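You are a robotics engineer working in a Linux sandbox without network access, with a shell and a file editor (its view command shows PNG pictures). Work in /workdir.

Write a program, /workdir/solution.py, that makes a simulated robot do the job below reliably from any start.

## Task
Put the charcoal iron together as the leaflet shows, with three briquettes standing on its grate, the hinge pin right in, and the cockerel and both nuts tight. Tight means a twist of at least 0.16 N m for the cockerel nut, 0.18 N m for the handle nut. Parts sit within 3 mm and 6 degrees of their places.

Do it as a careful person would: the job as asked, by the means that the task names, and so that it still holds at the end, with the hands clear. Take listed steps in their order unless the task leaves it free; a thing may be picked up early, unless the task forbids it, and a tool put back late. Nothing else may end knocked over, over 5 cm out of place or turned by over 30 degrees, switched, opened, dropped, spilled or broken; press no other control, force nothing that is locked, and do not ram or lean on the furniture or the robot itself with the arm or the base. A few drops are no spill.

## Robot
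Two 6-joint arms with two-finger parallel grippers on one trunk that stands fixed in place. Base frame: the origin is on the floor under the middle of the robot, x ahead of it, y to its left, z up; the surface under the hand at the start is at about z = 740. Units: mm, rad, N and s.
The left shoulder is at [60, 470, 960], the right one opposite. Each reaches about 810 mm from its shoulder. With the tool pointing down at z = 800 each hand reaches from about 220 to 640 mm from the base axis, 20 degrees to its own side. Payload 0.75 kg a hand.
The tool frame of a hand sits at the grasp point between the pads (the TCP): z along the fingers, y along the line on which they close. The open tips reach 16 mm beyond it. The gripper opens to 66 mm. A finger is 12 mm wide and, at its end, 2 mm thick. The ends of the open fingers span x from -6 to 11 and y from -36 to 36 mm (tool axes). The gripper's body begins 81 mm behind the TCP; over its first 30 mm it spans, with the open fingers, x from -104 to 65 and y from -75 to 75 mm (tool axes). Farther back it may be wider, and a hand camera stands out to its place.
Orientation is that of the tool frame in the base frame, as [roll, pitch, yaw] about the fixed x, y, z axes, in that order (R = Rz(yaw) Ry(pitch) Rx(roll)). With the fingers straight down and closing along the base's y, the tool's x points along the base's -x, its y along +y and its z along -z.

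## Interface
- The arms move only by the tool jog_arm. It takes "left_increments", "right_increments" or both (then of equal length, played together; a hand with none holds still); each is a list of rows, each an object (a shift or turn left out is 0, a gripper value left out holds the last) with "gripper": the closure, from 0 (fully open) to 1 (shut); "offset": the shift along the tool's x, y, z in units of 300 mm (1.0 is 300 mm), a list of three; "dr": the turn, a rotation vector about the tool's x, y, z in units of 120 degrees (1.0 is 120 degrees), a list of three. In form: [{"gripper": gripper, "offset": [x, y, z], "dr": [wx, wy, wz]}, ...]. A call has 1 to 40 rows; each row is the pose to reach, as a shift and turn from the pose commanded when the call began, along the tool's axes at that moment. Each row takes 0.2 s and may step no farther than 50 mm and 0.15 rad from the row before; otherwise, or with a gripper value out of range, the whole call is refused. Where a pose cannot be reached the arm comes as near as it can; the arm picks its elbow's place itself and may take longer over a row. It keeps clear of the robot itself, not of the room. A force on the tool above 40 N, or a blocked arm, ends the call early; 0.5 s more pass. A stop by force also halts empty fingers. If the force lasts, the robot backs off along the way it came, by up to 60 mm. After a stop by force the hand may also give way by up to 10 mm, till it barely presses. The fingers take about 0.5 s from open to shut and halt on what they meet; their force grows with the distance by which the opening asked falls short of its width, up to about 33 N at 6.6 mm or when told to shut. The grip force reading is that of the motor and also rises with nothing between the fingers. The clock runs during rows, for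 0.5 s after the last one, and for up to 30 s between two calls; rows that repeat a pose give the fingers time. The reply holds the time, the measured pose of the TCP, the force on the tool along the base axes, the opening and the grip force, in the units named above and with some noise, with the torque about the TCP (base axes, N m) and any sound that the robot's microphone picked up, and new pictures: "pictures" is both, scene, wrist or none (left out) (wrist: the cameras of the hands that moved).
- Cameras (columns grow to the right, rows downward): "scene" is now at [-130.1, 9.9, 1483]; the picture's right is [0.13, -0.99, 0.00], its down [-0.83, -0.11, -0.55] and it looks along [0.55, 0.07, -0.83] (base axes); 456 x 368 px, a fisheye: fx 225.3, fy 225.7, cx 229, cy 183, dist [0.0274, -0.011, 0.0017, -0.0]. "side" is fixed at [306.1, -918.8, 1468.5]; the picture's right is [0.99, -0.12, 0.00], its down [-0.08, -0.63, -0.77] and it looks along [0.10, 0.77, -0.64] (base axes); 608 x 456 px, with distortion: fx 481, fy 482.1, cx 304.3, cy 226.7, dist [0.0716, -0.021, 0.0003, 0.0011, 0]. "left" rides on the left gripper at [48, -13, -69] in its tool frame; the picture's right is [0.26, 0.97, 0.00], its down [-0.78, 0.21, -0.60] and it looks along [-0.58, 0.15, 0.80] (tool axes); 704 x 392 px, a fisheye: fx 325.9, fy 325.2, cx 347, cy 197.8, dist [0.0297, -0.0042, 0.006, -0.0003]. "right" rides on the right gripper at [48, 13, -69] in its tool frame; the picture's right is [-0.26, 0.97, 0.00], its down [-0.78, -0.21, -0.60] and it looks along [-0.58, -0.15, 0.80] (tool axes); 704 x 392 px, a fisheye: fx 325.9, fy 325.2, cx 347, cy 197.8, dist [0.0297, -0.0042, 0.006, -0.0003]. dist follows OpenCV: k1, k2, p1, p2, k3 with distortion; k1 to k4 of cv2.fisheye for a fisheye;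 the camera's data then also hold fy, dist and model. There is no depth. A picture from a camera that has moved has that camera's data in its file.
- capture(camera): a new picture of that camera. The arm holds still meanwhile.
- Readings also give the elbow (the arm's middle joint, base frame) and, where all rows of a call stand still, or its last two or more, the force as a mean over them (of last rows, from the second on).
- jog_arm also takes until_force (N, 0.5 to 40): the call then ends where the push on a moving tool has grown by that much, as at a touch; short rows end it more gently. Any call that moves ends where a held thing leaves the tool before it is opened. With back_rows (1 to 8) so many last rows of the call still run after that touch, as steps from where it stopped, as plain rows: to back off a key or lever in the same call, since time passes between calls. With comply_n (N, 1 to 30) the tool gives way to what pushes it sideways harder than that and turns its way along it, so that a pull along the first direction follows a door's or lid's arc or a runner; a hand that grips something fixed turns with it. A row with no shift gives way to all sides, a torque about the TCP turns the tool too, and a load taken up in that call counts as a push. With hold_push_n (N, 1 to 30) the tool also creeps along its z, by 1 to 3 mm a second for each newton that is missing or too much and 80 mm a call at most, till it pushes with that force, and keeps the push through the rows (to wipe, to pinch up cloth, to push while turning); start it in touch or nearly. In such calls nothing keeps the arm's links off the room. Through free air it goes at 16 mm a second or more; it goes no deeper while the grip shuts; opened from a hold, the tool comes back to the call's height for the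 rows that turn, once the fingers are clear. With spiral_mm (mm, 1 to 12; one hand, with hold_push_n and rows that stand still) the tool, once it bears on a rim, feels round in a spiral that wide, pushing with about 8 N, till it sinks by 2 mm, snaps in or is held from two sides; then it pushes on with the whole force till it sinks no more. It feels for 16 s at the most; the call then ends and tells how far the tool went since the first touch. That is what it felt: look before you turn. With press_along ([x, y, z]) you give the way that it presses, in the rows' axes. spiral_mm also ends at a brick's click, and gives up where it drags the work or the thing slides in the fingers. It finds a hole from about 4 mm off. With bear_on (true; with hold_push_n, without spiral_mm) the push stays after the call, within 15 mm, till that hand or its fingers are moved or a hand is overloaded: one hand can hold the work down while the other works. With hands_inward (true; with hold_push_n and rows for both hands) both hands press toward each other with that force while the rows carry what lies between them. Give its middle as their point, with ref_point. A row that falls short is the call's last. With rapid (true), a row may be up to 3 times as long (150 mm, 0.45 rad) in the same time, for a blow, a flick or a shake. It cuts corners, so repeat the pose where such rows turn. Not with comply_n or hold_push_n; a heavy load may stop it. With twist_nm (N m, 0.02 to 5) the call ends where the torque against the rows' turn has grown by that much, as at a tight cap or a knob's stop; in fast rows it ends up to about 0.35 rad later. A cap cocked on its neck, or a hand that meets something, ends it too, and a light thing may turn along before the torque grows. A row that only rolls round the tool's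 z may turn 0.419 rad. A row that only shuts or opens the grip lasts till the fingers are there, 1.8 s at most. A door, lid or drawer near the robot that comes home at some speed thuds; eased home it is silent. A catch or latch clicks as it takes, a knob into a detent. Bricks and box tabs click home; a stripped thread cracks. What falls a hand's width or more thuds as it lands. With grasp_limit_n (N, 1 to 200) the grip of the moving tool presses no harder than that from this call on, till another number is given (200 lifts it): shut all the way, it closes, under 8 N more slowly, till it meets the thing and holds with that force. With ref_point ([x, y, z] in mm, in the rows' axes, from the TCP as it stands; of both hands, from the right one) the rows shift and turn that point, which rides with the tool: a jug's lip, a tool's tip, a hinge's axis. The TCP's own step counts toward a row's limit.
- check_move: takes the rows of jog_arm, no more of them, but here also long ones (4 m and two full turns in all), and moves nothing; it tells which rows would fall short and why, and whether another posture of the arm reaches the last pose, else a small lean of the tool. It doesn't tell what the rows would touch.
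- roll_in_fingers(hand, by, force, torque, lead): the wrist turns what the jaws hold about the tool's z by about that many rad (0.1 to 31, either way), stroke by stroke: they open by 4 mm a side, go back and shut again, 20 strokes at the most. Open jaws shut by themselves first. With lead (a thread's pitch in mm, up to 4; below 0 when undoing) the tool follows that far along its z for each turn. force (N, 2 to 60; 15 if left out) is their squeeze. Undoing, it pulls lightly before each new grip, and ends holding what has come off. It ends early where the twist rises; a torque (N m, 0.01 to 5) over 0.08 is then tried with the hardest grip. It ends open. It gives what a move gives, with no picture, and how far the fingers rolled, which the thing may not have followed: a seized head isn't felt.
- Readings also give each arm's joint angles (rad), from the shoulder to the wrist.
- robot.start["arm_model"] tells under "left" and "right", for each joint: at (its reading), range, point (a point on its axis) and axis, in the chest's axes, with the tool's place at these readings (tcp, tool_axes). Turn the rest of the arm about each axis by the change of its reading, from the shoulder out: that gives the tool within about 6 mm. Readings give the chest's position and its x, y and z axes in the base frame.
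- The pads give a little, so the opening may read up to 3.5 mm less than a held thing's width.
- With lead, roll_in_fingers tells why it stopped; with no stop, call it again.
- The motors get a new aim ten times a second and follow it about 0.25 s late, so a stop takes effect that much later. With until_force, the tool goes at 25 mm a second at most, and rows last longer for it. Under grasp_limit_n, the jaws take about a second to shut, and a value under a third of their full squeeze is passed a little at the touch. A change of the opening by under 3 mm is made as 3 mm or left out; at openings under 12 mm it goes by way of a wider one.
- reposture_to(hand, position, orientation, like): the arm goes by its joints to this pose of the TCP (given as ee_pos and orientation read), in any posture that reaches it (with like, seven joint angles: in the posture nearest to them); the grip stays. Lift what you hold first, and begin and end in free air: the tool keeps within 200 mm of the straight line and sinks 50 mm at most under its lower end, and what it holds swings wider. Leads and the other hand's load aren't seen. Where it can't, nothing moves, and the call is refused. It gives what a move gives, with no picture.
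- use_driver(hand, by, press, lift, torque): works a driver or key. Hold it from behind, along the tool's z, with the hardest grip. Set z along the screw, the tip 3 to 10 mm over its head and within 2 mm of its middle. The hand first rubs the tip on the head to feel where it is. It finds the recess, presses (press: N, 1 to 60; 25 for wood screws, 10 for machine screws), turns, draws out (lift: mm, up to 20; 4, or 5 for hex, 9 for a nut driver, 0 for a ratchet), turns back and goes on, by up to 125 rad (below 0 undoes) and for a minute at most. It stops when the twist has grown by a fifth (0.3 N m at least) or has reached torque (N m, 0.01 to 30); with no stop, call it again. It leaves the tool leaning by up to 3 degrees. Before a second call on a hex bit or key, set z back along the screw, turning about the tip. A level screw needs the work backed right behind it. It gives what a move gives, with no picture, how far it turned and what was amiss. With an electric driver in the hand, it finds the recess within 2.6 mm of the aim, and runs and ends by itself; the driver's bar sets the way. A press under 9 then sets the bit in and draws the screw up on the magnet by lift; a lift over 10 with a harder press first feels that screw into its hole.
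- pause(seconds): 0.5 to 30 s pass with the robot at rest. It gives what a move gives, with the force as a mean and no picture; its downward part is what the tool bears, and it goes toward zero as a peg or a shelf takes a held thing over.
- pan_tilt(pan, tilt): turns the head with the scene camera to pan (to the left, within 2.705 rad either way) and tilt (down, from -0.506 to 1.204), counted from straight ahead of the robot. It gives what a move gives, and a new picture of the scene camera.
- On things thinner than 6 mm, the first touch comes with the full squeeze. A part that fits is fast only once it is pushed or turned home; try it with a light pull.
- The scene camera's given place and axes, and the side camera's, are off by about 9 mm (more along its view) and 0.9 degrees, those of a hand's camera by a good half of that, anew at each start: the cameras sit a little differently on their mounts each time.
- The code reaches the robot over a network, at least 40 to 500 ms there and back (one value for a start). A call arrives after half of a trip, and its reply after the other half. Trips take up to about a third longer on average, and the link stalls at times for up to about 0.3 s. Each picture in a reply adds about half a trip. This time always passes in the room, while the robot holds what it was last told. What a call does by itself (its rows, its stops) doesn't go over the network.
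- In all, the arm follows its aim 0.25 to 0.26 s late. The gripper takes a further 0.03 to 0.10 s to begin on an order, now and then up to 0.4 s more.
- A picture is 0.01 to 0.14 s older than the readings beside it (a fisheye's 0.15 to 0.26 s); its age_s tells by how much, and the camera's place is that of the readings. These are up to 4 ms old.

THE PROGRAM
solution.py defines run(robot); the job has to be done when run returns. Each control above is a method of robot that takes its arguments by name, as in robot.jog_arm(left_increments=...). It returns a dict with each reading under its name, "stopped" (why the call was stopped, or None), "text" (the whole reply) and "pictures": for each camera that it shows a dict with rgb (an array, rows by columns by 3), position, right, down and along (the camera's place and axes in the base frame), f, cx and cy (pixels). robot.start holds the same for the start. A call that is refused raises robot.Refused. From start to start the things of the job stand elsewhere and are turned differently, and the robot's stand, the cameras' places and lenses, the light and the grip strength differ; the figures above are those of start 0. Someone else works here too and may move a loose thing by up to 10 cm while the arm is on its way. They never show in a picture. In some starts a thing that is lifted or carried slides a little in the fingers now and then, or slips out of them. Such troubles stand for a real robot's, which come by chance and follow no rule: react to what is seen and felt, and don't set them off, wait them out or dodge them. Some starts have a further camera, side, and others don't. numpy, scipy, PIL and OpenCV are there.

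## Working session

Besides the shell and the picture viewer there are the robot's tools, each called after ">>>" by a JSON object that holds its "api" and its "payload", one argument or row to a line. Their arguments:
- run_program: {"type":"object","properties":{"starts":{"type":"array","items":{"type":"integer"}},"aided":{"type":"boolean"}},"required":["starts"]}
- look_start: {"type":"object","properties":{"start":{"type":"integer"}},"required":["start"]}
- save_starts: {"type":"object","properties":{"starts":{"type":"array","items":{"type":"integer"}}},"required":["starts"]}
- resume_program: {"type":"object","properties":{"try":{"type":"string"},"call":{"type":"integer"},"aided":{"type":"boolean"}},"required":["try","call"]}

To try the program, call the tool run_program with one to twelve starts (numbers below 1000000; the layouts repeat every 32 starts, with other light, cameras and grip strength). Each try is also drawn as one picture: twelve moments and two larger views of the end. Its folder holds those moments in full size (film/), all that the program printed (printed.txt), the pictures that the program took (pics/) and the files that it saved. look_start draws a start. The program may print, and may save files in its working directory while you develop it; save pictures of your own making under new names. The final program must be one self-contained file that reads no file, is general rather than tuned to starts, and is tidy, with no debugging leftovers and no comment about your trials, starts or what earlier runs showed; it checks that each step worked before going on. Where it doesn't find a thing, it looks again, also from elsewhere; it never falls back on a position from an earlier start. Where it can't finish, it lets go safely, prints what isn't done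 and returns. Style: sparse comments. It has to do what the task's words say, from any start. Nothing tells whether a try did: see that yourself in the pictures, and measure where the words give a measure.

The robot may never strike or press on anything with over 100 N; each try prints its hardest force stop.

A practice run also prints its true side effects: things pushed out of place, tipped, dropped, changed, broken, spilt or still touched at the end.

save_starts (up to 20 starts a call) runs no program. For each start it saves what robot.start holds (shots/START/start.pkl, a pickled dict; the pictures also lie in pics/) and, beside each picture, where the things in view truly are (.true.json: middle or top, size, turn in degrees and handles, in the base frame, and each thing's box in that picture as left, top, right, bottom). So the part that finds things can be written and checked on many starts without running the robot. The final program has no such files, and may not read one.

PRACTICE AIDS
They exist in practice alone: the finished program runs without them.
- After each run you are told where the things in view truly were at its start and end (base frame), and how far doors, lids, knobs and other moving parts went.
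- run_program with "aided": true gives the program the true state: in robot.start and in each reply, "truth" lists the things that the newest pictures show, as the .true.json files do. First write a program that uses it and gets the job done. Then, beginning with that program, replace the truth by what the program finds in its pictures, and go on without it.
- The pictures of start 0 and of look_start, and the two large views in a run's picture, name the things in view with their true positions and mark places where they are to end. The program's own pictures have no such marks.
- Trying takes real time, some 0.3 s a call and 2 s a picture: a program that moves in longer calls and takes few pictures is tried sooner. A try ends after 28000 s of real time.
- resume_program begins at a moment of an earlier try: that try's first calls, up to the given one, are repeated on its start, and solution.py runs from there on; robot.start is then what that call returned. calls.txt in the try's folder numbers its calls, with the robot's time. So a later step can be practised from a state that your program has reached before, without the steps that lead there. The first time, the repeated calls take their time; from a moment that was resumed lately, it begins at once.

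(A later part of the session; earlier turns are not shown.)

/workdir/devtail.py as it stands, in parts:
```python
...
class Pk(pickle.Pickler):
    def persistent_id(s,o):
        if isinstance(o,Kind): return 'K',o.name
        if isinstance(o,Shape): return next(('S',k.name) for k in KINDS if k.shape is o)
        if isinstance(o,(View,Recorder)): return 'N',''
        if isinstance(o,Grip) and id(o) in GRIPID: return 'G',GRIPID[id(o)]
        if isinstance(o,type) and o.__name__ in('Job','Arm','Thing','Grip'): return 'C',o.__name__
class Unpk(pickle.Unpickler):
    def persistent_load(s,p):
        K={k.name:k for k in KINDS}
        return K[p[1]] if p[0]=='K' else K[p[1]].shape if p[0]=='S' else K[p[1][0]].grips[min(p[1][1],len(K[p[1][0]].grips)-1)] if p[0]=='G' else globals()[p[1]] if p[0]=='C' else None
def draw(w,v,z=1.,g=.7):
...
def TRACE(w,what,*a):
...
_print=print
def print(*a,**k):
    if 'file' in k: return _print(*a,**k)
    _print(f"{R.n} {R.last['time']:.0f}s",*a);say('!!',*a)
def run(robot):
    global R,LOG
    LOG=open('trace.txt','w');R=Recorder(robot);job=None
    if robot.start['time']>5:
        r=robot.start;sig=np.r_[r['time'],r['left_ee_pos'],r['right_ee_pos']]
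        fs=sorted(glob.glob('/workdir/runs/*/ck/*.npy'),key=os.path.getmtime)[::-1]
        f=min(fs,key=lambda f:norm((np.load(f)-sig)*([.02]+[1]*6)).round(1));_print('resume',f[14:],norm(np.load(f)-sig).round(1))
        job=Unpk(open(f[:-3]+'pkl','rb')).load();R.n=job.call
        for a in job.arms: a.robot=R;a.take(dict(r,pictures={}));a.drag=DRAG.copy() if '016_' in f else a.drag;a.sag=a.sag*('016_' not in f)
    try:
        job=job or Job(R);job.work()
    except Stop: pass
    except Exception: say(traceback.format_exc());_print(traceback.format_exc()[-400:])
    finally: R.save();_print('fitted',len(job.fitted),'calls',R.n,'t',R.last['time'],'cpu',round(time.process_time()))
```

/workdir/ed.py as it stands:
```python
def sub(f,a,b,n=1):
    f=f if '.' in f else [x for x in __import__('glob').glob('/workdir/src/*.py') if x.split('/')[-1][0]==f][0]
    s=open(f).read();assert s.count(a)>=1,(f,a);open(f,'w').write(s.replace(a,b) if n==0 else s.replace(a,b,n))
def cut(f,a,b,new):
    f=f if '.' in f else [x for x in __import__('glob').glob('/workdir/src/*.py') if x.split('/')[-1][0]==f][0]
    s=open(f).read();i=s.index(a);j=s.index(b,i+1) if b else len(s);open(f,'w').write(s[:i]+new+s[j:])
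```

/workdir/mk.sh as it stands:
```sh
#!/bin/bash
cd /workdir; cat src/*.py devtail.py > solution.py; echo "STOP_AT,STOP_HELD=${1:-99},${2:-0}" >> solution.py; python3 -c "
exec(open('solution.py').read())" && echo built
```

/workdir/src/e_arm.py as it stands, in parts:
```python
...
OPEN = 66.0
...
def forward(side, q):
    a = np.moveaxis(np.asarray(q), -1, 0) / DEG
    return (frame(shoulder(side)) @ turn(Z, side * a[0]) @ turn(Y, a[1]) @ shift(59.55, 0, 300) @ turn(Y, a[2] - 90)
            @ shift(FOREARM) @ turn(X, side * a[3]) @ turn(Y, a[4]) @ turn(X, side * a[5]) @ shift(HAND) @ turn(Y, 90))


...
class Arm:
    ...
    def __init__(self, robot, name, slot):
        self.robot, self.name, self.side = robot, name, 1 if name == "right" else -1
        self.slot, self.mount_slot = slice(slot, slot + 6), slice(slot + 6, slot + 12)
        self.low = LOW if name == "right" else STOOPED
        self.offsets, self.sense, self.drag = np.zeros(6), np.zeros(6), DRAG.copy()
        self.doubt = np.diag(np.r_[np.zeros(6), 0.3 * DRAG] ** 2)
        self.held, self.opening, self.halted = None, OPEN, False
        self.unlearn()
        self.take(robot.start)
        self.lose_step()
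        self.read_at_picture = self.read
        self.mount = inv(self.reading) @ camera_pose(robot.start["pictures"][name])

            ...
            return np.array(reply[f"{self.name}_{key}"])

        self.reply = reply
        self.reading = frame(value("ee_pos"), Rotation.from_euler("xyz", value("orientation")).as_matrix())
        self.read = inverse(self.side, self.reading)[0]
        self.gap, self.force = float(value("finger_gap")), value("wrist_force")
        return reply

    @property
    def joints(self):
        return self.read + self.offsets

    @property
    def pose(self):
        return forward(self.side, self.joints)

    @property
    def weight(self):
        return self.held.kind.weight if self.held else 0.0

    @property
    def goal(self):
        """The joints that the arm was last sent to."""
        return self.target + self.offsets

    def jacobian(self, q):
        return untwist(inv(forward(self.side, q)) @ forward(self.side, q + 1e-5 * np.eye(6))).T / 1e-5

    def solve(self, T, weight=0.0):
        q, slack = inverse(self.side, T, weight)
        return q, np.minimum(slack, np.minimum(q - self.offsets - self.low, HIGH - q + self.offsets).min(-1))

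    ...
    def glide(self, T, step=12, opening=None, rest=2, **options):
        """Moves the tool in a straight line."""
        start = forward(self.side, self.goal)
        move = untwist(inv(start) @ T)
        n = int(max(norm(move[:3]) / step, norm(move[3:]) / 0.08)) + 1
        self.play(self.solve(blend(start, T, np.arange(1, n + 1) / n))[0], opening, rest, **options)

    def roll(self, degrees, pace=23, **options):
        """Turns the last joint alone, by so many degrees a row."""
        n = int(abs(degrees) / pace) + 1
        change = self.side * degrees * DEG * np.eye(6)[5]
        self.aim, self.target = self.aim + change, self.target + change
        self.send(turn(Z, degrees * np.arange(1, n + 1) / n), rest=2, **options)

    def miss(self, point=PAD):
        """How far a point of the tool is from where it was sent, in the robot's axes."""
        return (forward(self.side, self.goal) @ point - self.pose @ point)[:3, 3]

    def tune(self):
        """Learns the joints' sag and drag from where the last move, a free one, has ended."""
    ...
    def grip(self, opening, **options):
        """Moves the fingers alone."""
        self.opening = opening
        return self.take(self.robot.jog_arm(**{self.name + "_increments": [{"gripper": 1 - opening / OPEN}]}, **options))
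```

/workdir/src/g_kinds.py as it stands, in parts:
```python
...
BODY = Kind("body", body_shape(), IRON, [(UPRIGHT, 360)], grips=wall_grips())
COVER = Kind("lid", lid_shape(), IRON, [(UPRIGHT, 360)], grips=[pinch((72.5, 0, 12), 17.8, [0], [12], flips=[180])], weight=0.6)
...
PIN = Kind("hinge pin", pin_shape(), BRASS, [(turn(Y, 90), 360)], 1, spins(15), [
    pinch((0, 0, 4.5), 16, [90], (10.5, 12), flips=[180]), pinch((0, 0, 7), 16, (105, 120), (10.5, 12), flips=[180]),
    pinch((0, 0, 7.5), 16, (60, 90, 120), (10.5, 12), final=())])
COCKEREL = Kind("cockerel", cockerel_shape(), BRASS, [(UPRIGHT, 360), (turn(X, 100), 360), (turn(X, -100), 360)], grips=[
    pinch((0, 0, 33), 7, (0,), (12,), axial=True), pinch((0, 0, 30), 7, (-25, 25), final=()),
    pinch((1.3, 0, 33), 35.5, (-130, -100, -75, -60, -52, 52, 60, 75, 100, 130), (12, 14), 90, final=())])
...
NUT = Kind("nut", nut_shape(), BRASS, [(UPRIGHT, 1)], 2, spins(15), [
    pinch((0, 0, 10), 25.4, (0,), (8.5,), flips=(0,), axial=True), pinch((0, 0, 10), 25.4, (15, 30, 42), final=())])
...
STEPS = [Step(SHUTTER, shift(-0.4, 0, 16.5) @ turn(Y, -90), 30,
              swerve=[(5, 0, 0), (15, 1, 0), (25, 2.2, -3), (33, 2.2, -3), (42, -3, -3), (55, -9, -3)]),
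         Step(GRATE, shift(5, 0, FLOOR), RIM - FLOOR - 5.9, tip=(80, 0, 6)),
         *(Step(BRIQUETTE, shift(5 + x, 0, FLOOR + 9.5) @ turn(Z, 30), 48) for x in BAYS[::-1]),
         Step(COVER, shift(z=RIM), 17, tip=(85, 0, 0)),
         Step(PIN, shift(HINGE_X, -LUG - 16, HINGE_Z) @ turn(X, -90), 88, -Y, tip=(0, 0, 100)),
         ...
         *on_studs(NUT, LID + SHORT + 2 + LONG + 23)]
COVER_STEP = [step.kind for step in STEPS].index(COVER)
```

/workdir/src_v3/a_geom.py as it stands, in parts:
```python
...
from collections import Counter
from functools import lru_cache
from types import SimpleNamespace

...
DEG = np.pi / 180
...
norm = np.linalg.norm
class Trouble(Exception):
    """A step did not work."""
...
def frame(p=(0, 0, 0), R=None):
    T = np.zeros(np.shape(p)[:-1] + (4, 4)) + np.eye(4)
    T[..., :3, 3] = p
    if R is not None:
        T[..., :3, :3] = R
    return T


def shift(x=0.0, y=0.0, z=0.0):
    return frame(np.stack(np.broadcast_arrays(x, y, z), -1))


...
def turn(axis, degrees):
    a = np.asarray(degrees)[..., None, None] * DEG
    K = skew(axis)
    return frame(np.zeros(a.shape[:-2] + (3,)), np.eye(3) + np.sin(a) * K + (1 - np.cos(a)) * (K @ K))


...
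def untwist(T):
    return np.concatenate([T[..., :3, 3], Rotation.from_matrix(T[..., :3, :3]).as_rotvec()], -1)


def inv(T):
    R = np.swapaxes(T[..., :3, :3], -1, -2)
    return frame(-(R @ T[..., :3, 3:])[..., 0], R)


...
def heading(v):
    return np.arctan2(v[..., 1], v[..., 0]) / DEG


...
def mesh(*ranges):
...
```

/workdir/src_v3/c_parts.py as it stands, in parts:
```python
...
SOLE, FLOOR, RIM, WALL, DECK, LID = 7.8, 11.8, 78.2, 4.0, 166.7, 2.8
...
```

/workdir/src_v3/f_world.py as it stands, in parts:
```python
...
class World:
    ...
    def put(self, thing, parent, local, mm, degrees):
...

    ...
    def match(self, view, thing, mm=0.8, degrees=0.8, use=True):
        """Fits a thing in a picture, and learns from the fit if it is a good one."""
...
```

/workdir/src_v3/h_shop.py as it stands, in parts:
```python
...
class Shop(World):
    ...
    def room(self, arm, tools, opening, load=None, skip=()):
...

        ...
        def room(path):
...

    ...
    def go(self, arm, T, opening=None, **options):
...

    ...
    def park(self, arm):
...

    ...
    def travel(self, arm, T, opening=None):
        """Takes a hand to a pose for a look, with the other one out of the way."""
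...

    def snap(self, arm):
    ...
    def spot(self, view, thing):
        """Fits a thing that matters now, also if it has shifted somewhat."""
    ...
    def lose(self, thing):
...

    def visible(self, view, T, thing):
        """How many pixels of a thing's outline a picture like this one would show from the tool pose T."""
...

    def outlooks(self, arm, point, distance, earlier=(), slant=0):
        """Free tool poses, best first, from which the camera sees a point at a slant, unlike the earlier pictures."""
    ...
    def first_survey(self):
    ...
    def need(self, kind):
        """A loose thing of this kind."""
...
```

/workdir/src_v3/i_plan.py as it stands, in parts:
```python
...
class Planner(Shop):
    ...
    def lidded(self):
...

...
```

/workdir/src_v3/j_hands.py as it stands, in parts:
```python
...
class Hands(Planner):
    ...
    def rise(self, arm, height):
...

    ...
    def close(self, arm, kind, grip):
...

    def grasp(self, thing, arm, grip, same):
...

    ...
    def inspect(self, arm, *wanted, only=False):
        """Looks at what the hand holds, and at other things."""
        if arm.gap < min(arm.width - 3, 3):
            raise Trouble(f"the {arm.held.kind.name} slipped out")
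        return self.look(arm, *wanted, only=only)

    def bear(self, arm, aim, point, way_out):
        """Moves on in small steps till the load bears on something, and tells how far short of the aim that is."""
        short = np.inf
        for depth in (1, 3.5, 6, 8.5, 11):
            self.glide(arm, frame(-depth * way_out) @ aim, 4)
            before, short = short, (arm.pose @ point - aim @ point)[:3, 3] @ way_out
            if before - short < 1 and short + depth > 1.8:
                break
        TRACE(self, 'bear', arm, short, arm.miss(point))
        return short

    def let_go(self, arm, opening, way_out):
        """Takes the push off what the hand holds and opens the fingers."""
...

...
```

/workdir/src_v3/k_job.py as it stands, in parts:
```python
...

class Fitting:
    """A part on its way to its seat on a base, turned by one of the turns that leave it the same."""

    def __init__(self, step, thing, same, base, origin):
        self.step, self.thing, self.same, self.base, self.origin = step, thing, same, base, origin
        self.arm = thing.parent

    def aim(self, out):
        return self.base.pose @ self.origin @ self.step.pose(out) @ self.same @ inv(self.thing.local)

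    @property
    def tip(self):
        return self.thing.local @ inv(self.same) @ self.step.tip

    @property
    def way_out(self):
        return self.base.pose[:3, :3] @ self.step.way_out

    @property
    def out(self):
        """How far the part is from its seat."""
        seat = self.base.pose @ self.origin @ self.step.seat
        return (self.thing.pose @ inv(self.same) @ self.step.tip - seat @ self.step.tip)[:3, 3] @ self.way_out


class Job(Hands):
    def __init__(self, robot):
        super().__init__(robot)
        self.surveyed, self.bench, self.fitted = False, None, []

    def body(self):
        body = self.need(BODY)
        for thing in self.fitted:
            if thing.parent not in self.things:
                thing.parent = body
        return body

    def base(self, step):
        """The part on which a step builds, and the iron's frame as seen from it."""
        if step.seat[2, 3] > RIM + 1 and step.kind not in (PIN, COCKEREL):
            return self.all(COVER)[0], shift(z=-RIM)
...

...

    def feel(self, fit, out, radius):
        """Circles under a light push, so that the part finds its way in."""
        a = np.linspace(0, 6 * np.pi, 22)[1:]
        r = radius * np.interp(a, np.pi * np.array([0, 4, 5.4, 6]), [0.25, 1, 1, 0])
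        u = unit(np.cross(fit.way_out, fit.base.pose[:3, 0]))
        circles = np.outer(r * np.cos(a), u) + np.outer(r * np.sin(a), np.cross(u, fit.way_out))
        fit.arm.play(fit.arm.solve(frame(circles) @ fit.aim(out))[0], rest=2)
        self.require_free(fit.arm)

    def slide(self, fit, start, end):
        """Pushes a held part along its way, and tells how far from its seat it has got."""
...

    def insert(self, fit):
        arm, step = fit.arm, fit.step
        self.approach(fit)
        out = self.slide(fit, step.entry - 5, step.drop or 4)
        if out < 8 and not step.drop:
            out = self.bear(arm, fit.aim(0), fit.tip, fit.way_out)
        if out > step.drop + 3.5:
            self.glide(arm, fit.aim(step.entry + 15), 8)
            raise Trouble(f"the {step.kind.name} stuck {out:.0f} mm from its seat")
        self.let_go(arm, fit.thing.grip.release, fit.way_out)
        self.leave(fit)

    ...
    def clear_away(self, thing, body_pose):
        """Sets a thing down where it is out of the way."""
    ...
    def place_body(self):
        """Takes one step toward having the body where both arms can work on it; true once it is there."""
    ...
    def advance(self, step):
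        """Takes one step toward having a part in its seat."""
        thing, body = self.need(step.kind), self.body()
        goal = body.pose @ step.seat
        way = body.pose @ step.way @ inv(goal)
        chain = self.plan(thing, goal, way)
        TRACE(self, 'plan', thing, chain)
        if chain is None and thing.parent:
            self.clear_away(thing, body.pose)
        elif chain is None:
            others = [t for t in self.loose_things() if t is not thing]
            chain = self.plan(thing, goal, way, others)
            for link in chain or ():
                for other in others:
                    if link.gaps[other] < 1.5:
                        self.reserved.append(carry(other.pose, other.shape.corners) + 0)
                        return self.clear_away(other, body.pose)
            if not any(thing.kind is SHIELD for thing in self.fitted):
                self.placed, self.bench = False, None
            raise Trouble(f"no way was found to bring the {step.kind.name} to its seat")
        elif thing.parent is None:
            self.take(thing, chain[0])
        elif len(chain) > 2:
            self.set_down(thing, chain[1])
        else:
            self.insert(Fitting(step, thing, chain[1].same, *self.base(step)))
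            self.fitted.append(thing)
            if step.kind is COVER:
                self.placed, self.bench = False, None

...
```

View /workdir/v/a.png

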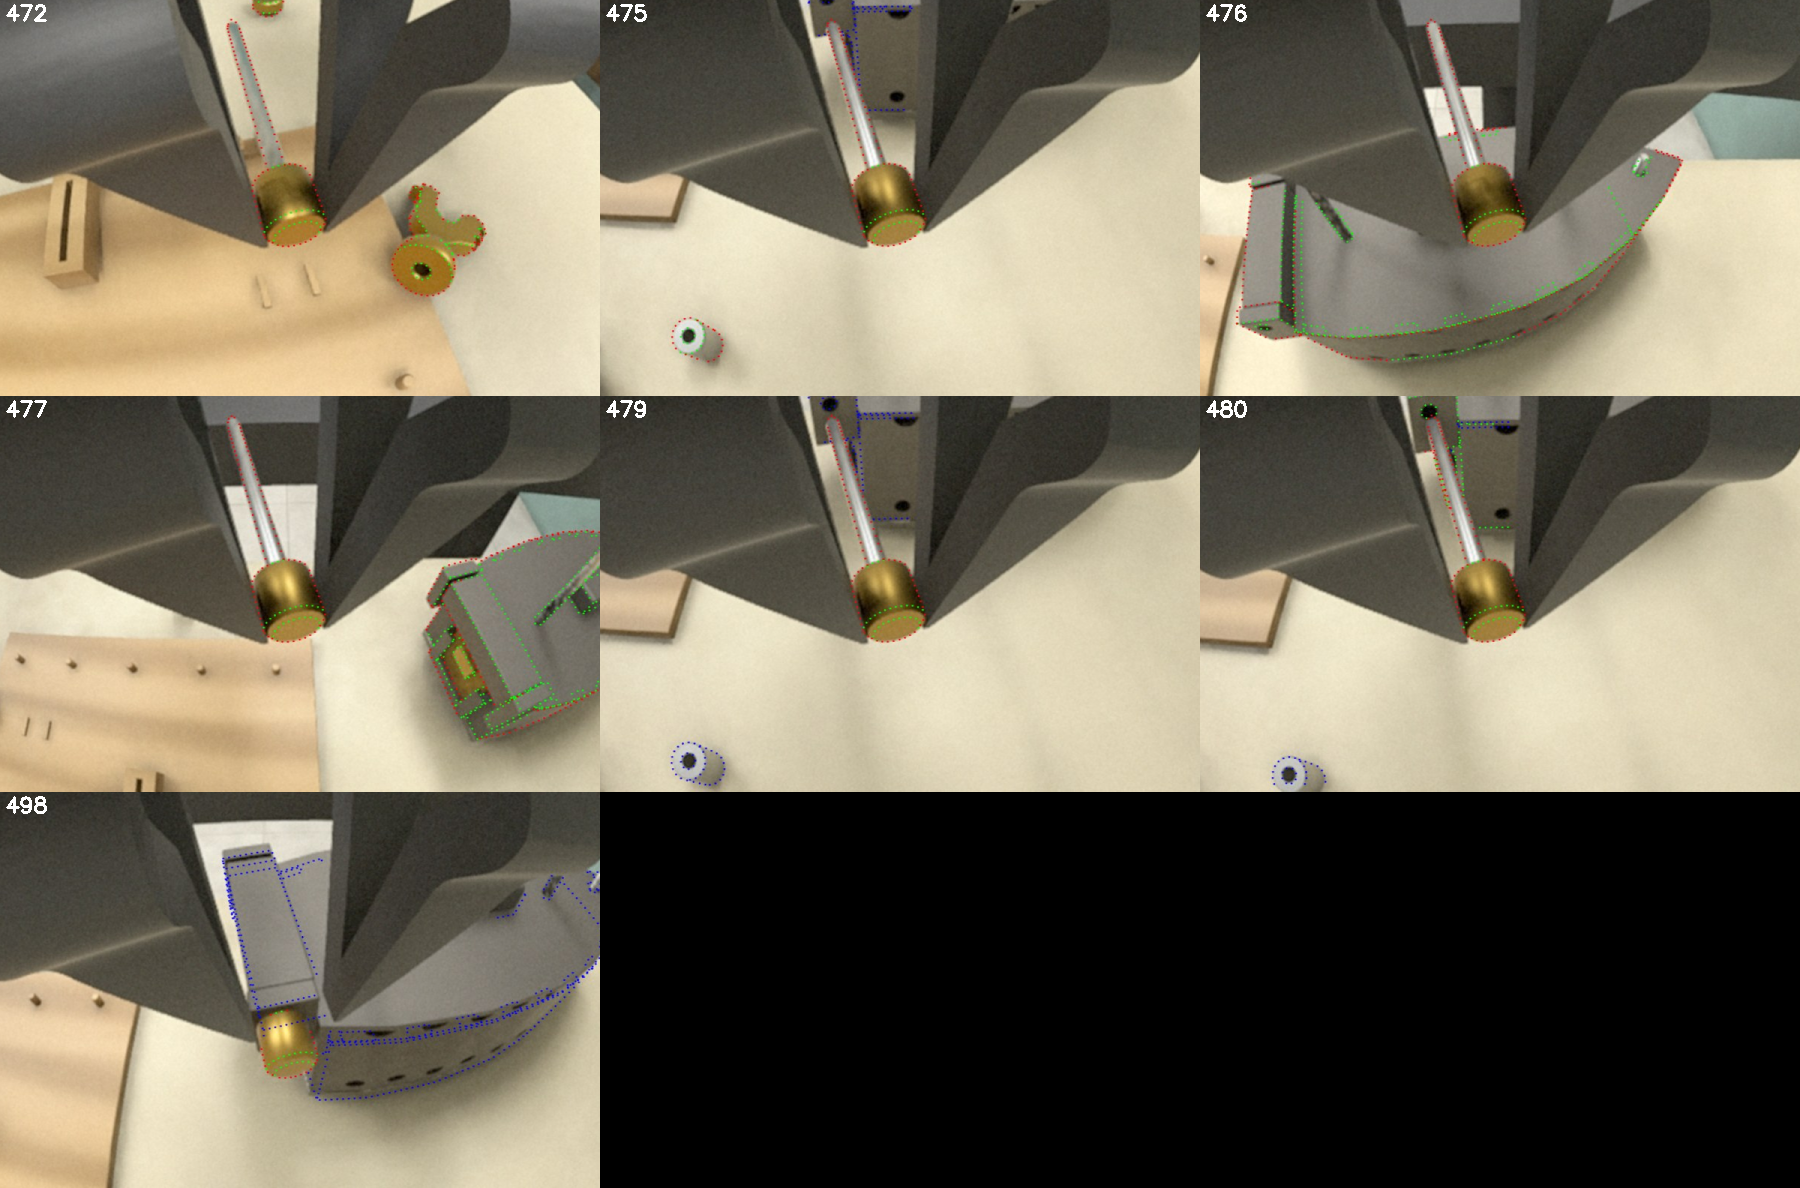

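```bash
cd /workdir; export OMP_NUM_THREADS=1; python3 - <<'E'
from ed import *
cut('k','class Fitting:','    def feel(self','''class Fitting:
    """A part on its way to its seat, turned by one of the turns that leave it the same."""

    def __init__(self, step, thing, same, body, lid):
        self.step, self.thing, self.same, self.arm = step, thing, same, thing.parent
        self.landmark = lid or body
        self.base = body if step.kind in (PIN, COCKEREL) else self.landmark
        self.origin = shift(z=-RIM * (self.base is lid))
        self.tight = self.slipped = False
        self.pushes = 0

    @property
    def hold(self):
        return inv(self.thing.local) if self.thing.parent is self.arm else self.thing.grip.T

    def place(self, out):
        return self.origin @ self.step.pose(out) @ self.same

    def aim(self, out):
        return self.base.pose @ self.place(out) @ self.hold

    def wind(self, roll):
        """Turns a nut about its stud so that the wrist holds it with this roll."""
        self.same = turn(Z, self.arm.side * self.arm.solve(self.aim(0))[0][5] / DEG - roll) @ self.same

    @property
    def tip(self):
        return inv(self.same @ self.hold) @ self.step.tip

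    @property
    def way_out(self):
        return self.base.pose[:3, :3] @ self.step.way_out

    @property
    def out(self):
        """How far the part is from its seat."""
        return ((self.thing.pose - self.base.pose @ self.place(0)) @ inv(self.same) @ self.step.tip)[:3, 3] @ self.way_out


class Fitter(Hands):
    def sight(self, fit, only=True):
        """Looks at the iron and at what the hand holds."""
        seen = self.inspect(fit.arm, fit.landmark, only=only)
        if only and fit.base is not fit.landmark:
            self.match(self.last_view, fit.base)
        return seen

    def peek(self, fit):
        """Looks at the iron from two sides, past the fingers and what they hold."""
        arm, seen = fit.arm, False
        moves = np.transpose(mesh(np.arange(-140, 141, 70), np.arange(-140, 141, 70), [25, 70]))
        posts = frame(moves) @ fit.aim(fit.step.entry + 25)
        free = (arm.solve(posts, arm.weight)[1] > 0.05) & (self.room(arm, posts, arm.gap, arm.held) > 15)
        worth = np.array([ok and self.visible(self.last_view, T, fit.landmark) for T, ok in zip(posts, free)])
        worth = worth / (1 + norm(moves, axis=1) / 300)
        for _ in range(2):
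            best = worth.argmax()
            if worth[best] > 60:
                self.travel(arm, posts[best])
                seen |= self.sight(fit, False)
            worth *= norm((moves - moves[best])[:, :2], axis=1) > 130
        return seen

    def approach(self, fit):
        """Brings a held part to where it is about to mate."""
        arm, entry = fit.arm, fit.step.entry
        self.travel(arm, fit.aim(entry + 25))
        seen = self.sight(fit, False)
        if not seen or self.last_view.seen[fit.landmark].share < 0.25:
            if not self.peek(fit) and not seen:
                self.lose(fit.base.root)
                raise Trouble("the iron is not where it was")
            self.go(arm, fit.aim(entry + 25), rest=3)
        for out in (13, 6.5):
            arm.tune()
            self.glide(arm, fit.aim(entry + out), 8, rest=3, pictures="wrist")
            self.sight(fit)
        arm.tune()
        self.glide(arm, fit.aim(entry + 2), 4)
        TRACE(self, 'approach', arm, arm.miss(fit.tip))

''')
cut('k','    def insert(self, fit):','    def goal(self','''    def withdraw(self, fit, why):
        self.glide(fit.arm, fit.aim(fit.step.entry + 15), 8)
        raise Trouble(f"the {fit.step.kind.name} {why}")

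    def push_home(self, fit, start):
        arm, step = fit.arm, fit.step
        out = self.slide(fit, start, step.drop or 4)
        if out < 8 and not step.drop:
            out = self.bear(arm, fit.aim(0), fit.tip, fit.way_out, (1, 3.5, 6, 8.5)[:3 if step.kind is PIN else 4])
        if out > step.drop + 3.5:
            self.withdraw(fit, f"stuck {out:.0f} mm from its seat")
        fit.slipped = arm.emptied
        self.let_go(arm, fit.thing.grip.release, fit.way_out)
        self.attach(fit)
        self.rise(arm, 22 + step.entry * step.way_out[2])

    def attach(self, fit):
        """From here on the part counts as lying in its seat, in the grip that it was last held in."""
        kind, T = fit.step.kind, fit.same @ fit.hold @ inv(fit.thing.grip.T)
        fit.same = turn(Z, heading(T[:, 0])) if kind in STROKES else min(kind.same, key=lambda S: norm((S - T)[:3, :3]))
        fit.arm.held = None
        self.put(fit.thing, fit.base, fit.place(0), (1, 1, 0.3), (0.2, 0.2, 0.7))

    def start_thread(self, fit):
        """Sets a nut on its stud, gives it a first turn, and tries with a light pull whether the thread has caught."""
        arm, entry = fit.arm, fit.step.entry
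        if self.slide(fit, entry - 4, entry - 4) > entry - 1.5:
            self.withdraw(fit, "did not go on its stud")
        self.bear(arm, fit.aim(entry - 4), fit.tip, Z, np.arange(2, entry, 2.5))
        arm.roll(2 * WIND, 8, twist_nm=TWIST)
        cocked, out = arm.halted, fit.out
        fit.wind(arm.wrist)
        self.glide(arm, fit.aim(out + 4.5), 3)
        TRACE(self, 'pulled', arm, cocked, out, fit.out - out)
        if cocked or fit.out > out + 2.2:
            arm.roll(-WIND - arm.wrist, 8)
            fit.wind(arm.wrist)
            self.withdraw(fit, "did not catch on its thread")
        self.glide(arm, fit.aim(out - 1), 3)

    def tighten(self, fit):
        """Turns a held nut, stroke by stroke, till the twist rises."""
        arm, thing = fit.arm, fit.thing
        sweep, lift = STROKES[thing.kind]
        self.attach(fit)
        for _ in range(int(360 / sweep * fit.step.entry)):
            arm.grip(round(thing.grip.width) + 8)
            self.glide(arm, shift(z=lift) @ forward(arm.side, arm.goal), rest=0)
            arm.roll(-sweep if arm.wrist - sweep > -WIND - 20 else 0)
            fit.wind(arm.wrist)
            self.glide(arm, fit.aim(1), 8)
            self.close(arm, thing.kind, thing.grip)
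            arm.roll(np.clip(WIND - arm.wrist, 0, sweep), 8, twist_nm=TWIST)
            TRACE(self, 'stroke', arm, arm.wrist, arm.miss(), str(arm.reply[arm.name + '_ft_torque']), arm.halted)
            fit.wind(arm.wrist)
            thing.local, fit.tight = fit.place(0), "torque grew" in (arm.reply["stopped"] or "")
            if arm.halted:
                break
        arm.grip(round(thing.grip.width) + 8)
        self.rise(arm, 20 + lift)

    def gauge(self, fit, limit):
        """How far from its seat a part is seen to be, from several sides if that seems too far; None if it is unseen."""
        arm, thing, views, out = fit.arm, fit.thing, [], None

        def suppose(out):
            self.put(thing, fit.base, frame(out * fit.step.way_out) @ fit.place(0), 1 + 2 * abs(fit.way_out), 1.5)
            seen = self.match(views[-1], thing, use=False)
            return seen.good * seen.score * seen.count / (seen.count + 30) - 0.04 * (out > 0)

        while len(views) < 3 and (out is None or out > limit):
            if views:
                posts = list(islice(self.outlooks(arm, thing.centre, 170, views, 40), 25))
                self.travel(arm, max(posts, key=lambda T: self.visible(views[-1], T, thing), default=arm.pose), OPEN)
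            views.append(self.snap(arm))
            self.spot(views[-1], fit.landmark)
            suppose(max(np.arange(0, fit.step.entry + 5, 6), key=suppose))
            seen = self.match(views[-1], thing)
            TRACE(self, 'look', views[-1], [thing], seen)
            TRACE(self, 'seated', thing, untwist(fit.origin @ inv(fit.place(0) @ inv(fit.step.seat @ fit.same)) @ thing.local @ inv(fit.place(0))) * [0, 0, 0, 1, 1, 1] + np.r_[((thing.local - fit.place(0)) @ inv(fit.same) @ fit.step.tip)[:3, 3], 0, 0, 0], seen)
            if seen.good:
                out = fit.out
        return out

    def confirm(self, fit):
        """Tells whether a part that was let go is home. If not, it is taken again and pushed or turned on."""
        step, thing = fit.step, fit.thing
        limit = 1.5 if step.kind is PIN else step.drop + 2.5
        out = self.gauge(fit, limit)
        if out is None and fit.slipped:
            self.lose(thing)
            raise Trouble(f"the {step.kind.name} slipped out")
        home = out is None or out < limit + 2.5 * fit.pushes
        if home and (fit.tight or step.kind not in STROKES):
            self.attach(fit)
            self.match(self.last_view, thing)
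            return True
        fit.pushes += 1
        self.grasp(thing, fit.arm, thing.grip, np.eye(4))
        if step.kind in STROKES:
            self.tighten(fit)
        else:
            self.push_home(fit, max(fit.out - 5, step.drop or 4))
        return False


class Job(Fitter):
    def __init__(self, robot):
        super().__init__(robot)
        self.surveyed, self.placed, self.bench = False, False, None
        self.fitted, self.pending = [], None

    def body(self):
        body = self.need(BODY)
        for thing in self.fitted:
            if thing.parent not in self.things:
                thing.parent = body
        return body

''')
cut('k','''            self.insert(Fitting(step''',None,'''            self.fit(Fitting(step, thing, chain[1].same, body, self.lidded()))

    def fit(self, fit):
        if fit.step.kind in STROKES:
            fit.wind(-WIND)
            self.approach(fit)
            self.start_thread(fit)
            self.pending = fit
            self.tighten(fit)
        else:
            self.approach(fit)
            self.pending = fit
            self.push_home(fit, fit.step.entry - 5)

    def act(self):
        """Does the next thing that there is to do."""
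        if not self.surveyed:
            self.first_survey()
            self.surveyed = True
        elif self.pending:
            if self.confirm(self.pending):
                self.fitted.append(self.pending.thing)
                self.pending = None
                if self.fitted[-1].kind is COVER:
                    self.placed, self.bench = False, None
        elif not self.placed:
            self.placed = self.place_body()
        else:
            self.advance(STEPS[len(self.fitted)])

    def recover(self):
        for arm in self.arms:
            if arm.emptied:
                self.lose(arm.held)
                arm.grip(20)
        if self.pending and self.pending.thing.parent is not self.pending.base:
            self.pending = None

    def work(self):
        """Tells whether all steps were done; each gets a limited number of actions and second tries."""
        actions, troubles = Counter(), Counter()
        while (done := len(self.fitted)) < len(STEPS) and actions[done] < 45 and troubles[done] < 8:
            TRACE(self, 'step')
            actions[done] += 1
            try:
                self.act()
            except self.setbacks as trouble:
                print("Trying again:", trouble)
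                troubles[done] += 1
                self.recover()
        return done == len(STEPS)

    def retire(self):
        """Puts down whatever is still held, and takes the hands away."""
        for arm in self.arms:
            for _ in range(3):
                with suppress(*self.setbacks):
                    self.recover()
                    if arm.held:
                        self.clear_away(arm.held, self.body().pose)
                    self.park(arm)


def run(robot):
    job = Job(robot)
    finished = job.work()
    job.retire()
    if finished:
        print("The iron is put together.")
    else:
        print("Not done:", ", ".join(step.kind.name for step in STEPS[len(job.fitted):]))
''')
sub('k',"        self.fitted, self.pending = [], None\n","        self.fitted, self.pending = [], None\n        self.setbacks = Trouble, robot.Refused\n")
sub('a',"from functools import lru_cache\n","from contextlib import suppress\nfrom functools import lru_cache\nfrom itertools import islice\n")
sub('g',"COVER_STEP = [step.kind for step in STEPS].index(COVER)\n",'''COVER_STEP = [step.kind for step in STEPS].index(COVER)
ELBOW_ROOM = np.array([(-50, -170, 0), (30, -170, 0), (240, -50, 0), (240, 50, 0), (120, 80, 0), (-50, 70, 0)])
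STROKES = {COCKEREL: (180, 28), NUT: (296, 0)}  # degrees a stroke, and how far the hand lifts to turn back
WIND = 148  # the wrist's roll at the end of a stroke
TWIST = 0.24  # N m
''')
sub('e',"    @property\n    def goal(self):",'''    @property
    def emptied(self):
        """Whether the fingers have lost what they held."""
        return bool(self.held) and self.gap < min(self.width - 3, 3)

    @property
    def wrist(self):
        """The roll that the tool was last sent to, in degrees."""
        return self.side * self.goal[5] / DEG

    @property
    def goal(self):''')
sub('e',"self.held, self.opening, self.halted = None, OPEN, False","self.held, self.width, self.opening, self.halted = None, 0.0, OPEN, False")
sub('j',"if arm.gap < min(arm.width - 3, 3):","if arm.emptied:")
sub('j',"def bear(self, arm, aim, point, way_out):","def bear(self, arm, aim, point, way_out, depths=(1, 3.5, 6, 8.5, 11)):")
sub('j',"for depth in (1, 3.5, 6, 8.5, 11):\n","for depth in depths:\n")
sub('devtail.py',"('Job','Arm','Thing','Grip')","('Job','Arm','Thing','Grip','Fitting')")
sub('devtail.py',"        if isinstance(o,Shape): return next(","        if isinstance(o,Step): return 'T',STEPS.index(o)\n        if isinstance(o,type) and issubclass(o,Exception): return 'N',''\n        if isinstance(o,Shape): return next(")
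sub('devtail.py',"return K[p[1]] if p[0]=='K' else","return STEPS[p[1]] if p[0]=='T' else K[p[1]] if p[0]=='K' else")
sub('devtail.py',"R.n=job.call\n","R.n=job.call;job.setbacks=Trouble,robot.Refused;job.pending=getattr(job,'pending',None)\n")
sub('devtail.py',"job=job or Job(R);job.work()","job=job or Job(R);done=job.work();job.retire();_print('FINISHED' if done else 'GAVE UP')")
E
grep -n "ELBOW_ROOM" src/*.py; ./mk.sh 99 0
```

```text
src/g_kinds.py:115:ELBOW_ROOM = np.array([(-50, -170, 0), (30, -170, 0), (240, -50, 0), (240, 50, 0), (120, 80, 0), (-50, 70, 0)])
src/k_job.py:260:        self.reserved.append(carry(end, ELBOW_ROOM))
built
```

>>> {"api": "resume_program", "payload": {
  "try": "023_start18",
  "call": 498
}}

```text
start 18: the program ran to its end; ended at 2278 s after 431 calls; force stops 0; side effects: none; picture: runs/027_start18/film.png
truly, at the start (base frame, mm): charcoal iron body middle [465.0, -89.0, 787.0], turned 143.0 degrees; air shutter middle [395.0, -275.0, 754.0], turned -74.0 degrees; fire grate middle [471.0, 208.0, 768.0], turned -90.0 degrees; charcoal briquette middle [590.0, 337.0, 762.0], turned 25.0 degrees; charcoal briquette middle [672.0, 141.0, 762.0], turned -62.0 degrees; charcoal briquette middle [623.0, 72.0, 762.0], turned 22.0 degrees; iron lid middle [342.0, 212.0, 792.0], turned -88.0 degrees; hinge pin middle [431.0, -470.0, 756.0], turned -90.0 degrees; heat shield middle [569.0, -364.0, 759.0], turned -102.0 degrees; wooden handle middle [292.0, -53.0, 752.0], turned 98.0 degrees; short sleeve middle [536.0, -240.0, 750.0], turned 153.0 degrees; long sleeve middle [266.0, -248.0, 759.0], turned -112.0 degrees; short sleeve middle [609.0, -250.0, 750.0], turned -23.0 degrees; long sleeve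 middle [281.0, -367.0, 759.0], turned -60.0 degrees; cockerel nut middle [389.0, -539.0, 753.0], turned 39.0 degrees; handle nut middle [459.0, -568.0, 747.0], turned 115.0 degrees
truly, at the end (base frame, mm): charcoal iron body middle [325.0, -85.0, 787.0], turned 100.0 degrees; air shutter middle [343.0, -190.0, 779.0], turned 100.0 degrees; iron lid middle [326.0, -85.0, 870.0], turned 100.0 degrees; hinge pin middle [350.0, -195.0, 825.0], turned 100.0 degrees; heat shield middle [329.0, -98.0, 842.0], turned 100.0 degrees; wooden handle middle [327.0, -98.0, 893.0], turned 100.0 degrees; short sleeve middle [337.0, -154.0, 831.0], turned 162.0 degrees; long sleeve middle [337.0, -154.0, 862.0], turned -101.0 degrees; short sleeve middle [319.0, -44.0, 831.0], turned 62.0 degrees; long sleeve middle [320.0, -45.0, 862.0], turned 86.0 degrees; cockerel nut middle [310.0, 3.0, 848.0], turned -81.0 degrees; handle nut middle [337.0, -153.0, 912.0], turned -58.0 degrees; handle nut middle [319.0, -45.0, 912.0], turned -95.0 degrees; parts board middle [390.0, -400.0, 752.0], turned -90.0 degrees; shield rest middle [569.0, -364.0, 749.0], turned -102.0 degrees
resume 026_start18/ck/498.npy 0.0
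FINISHED
fitted 16 calls 929 t 2277.8 cpu 40
```

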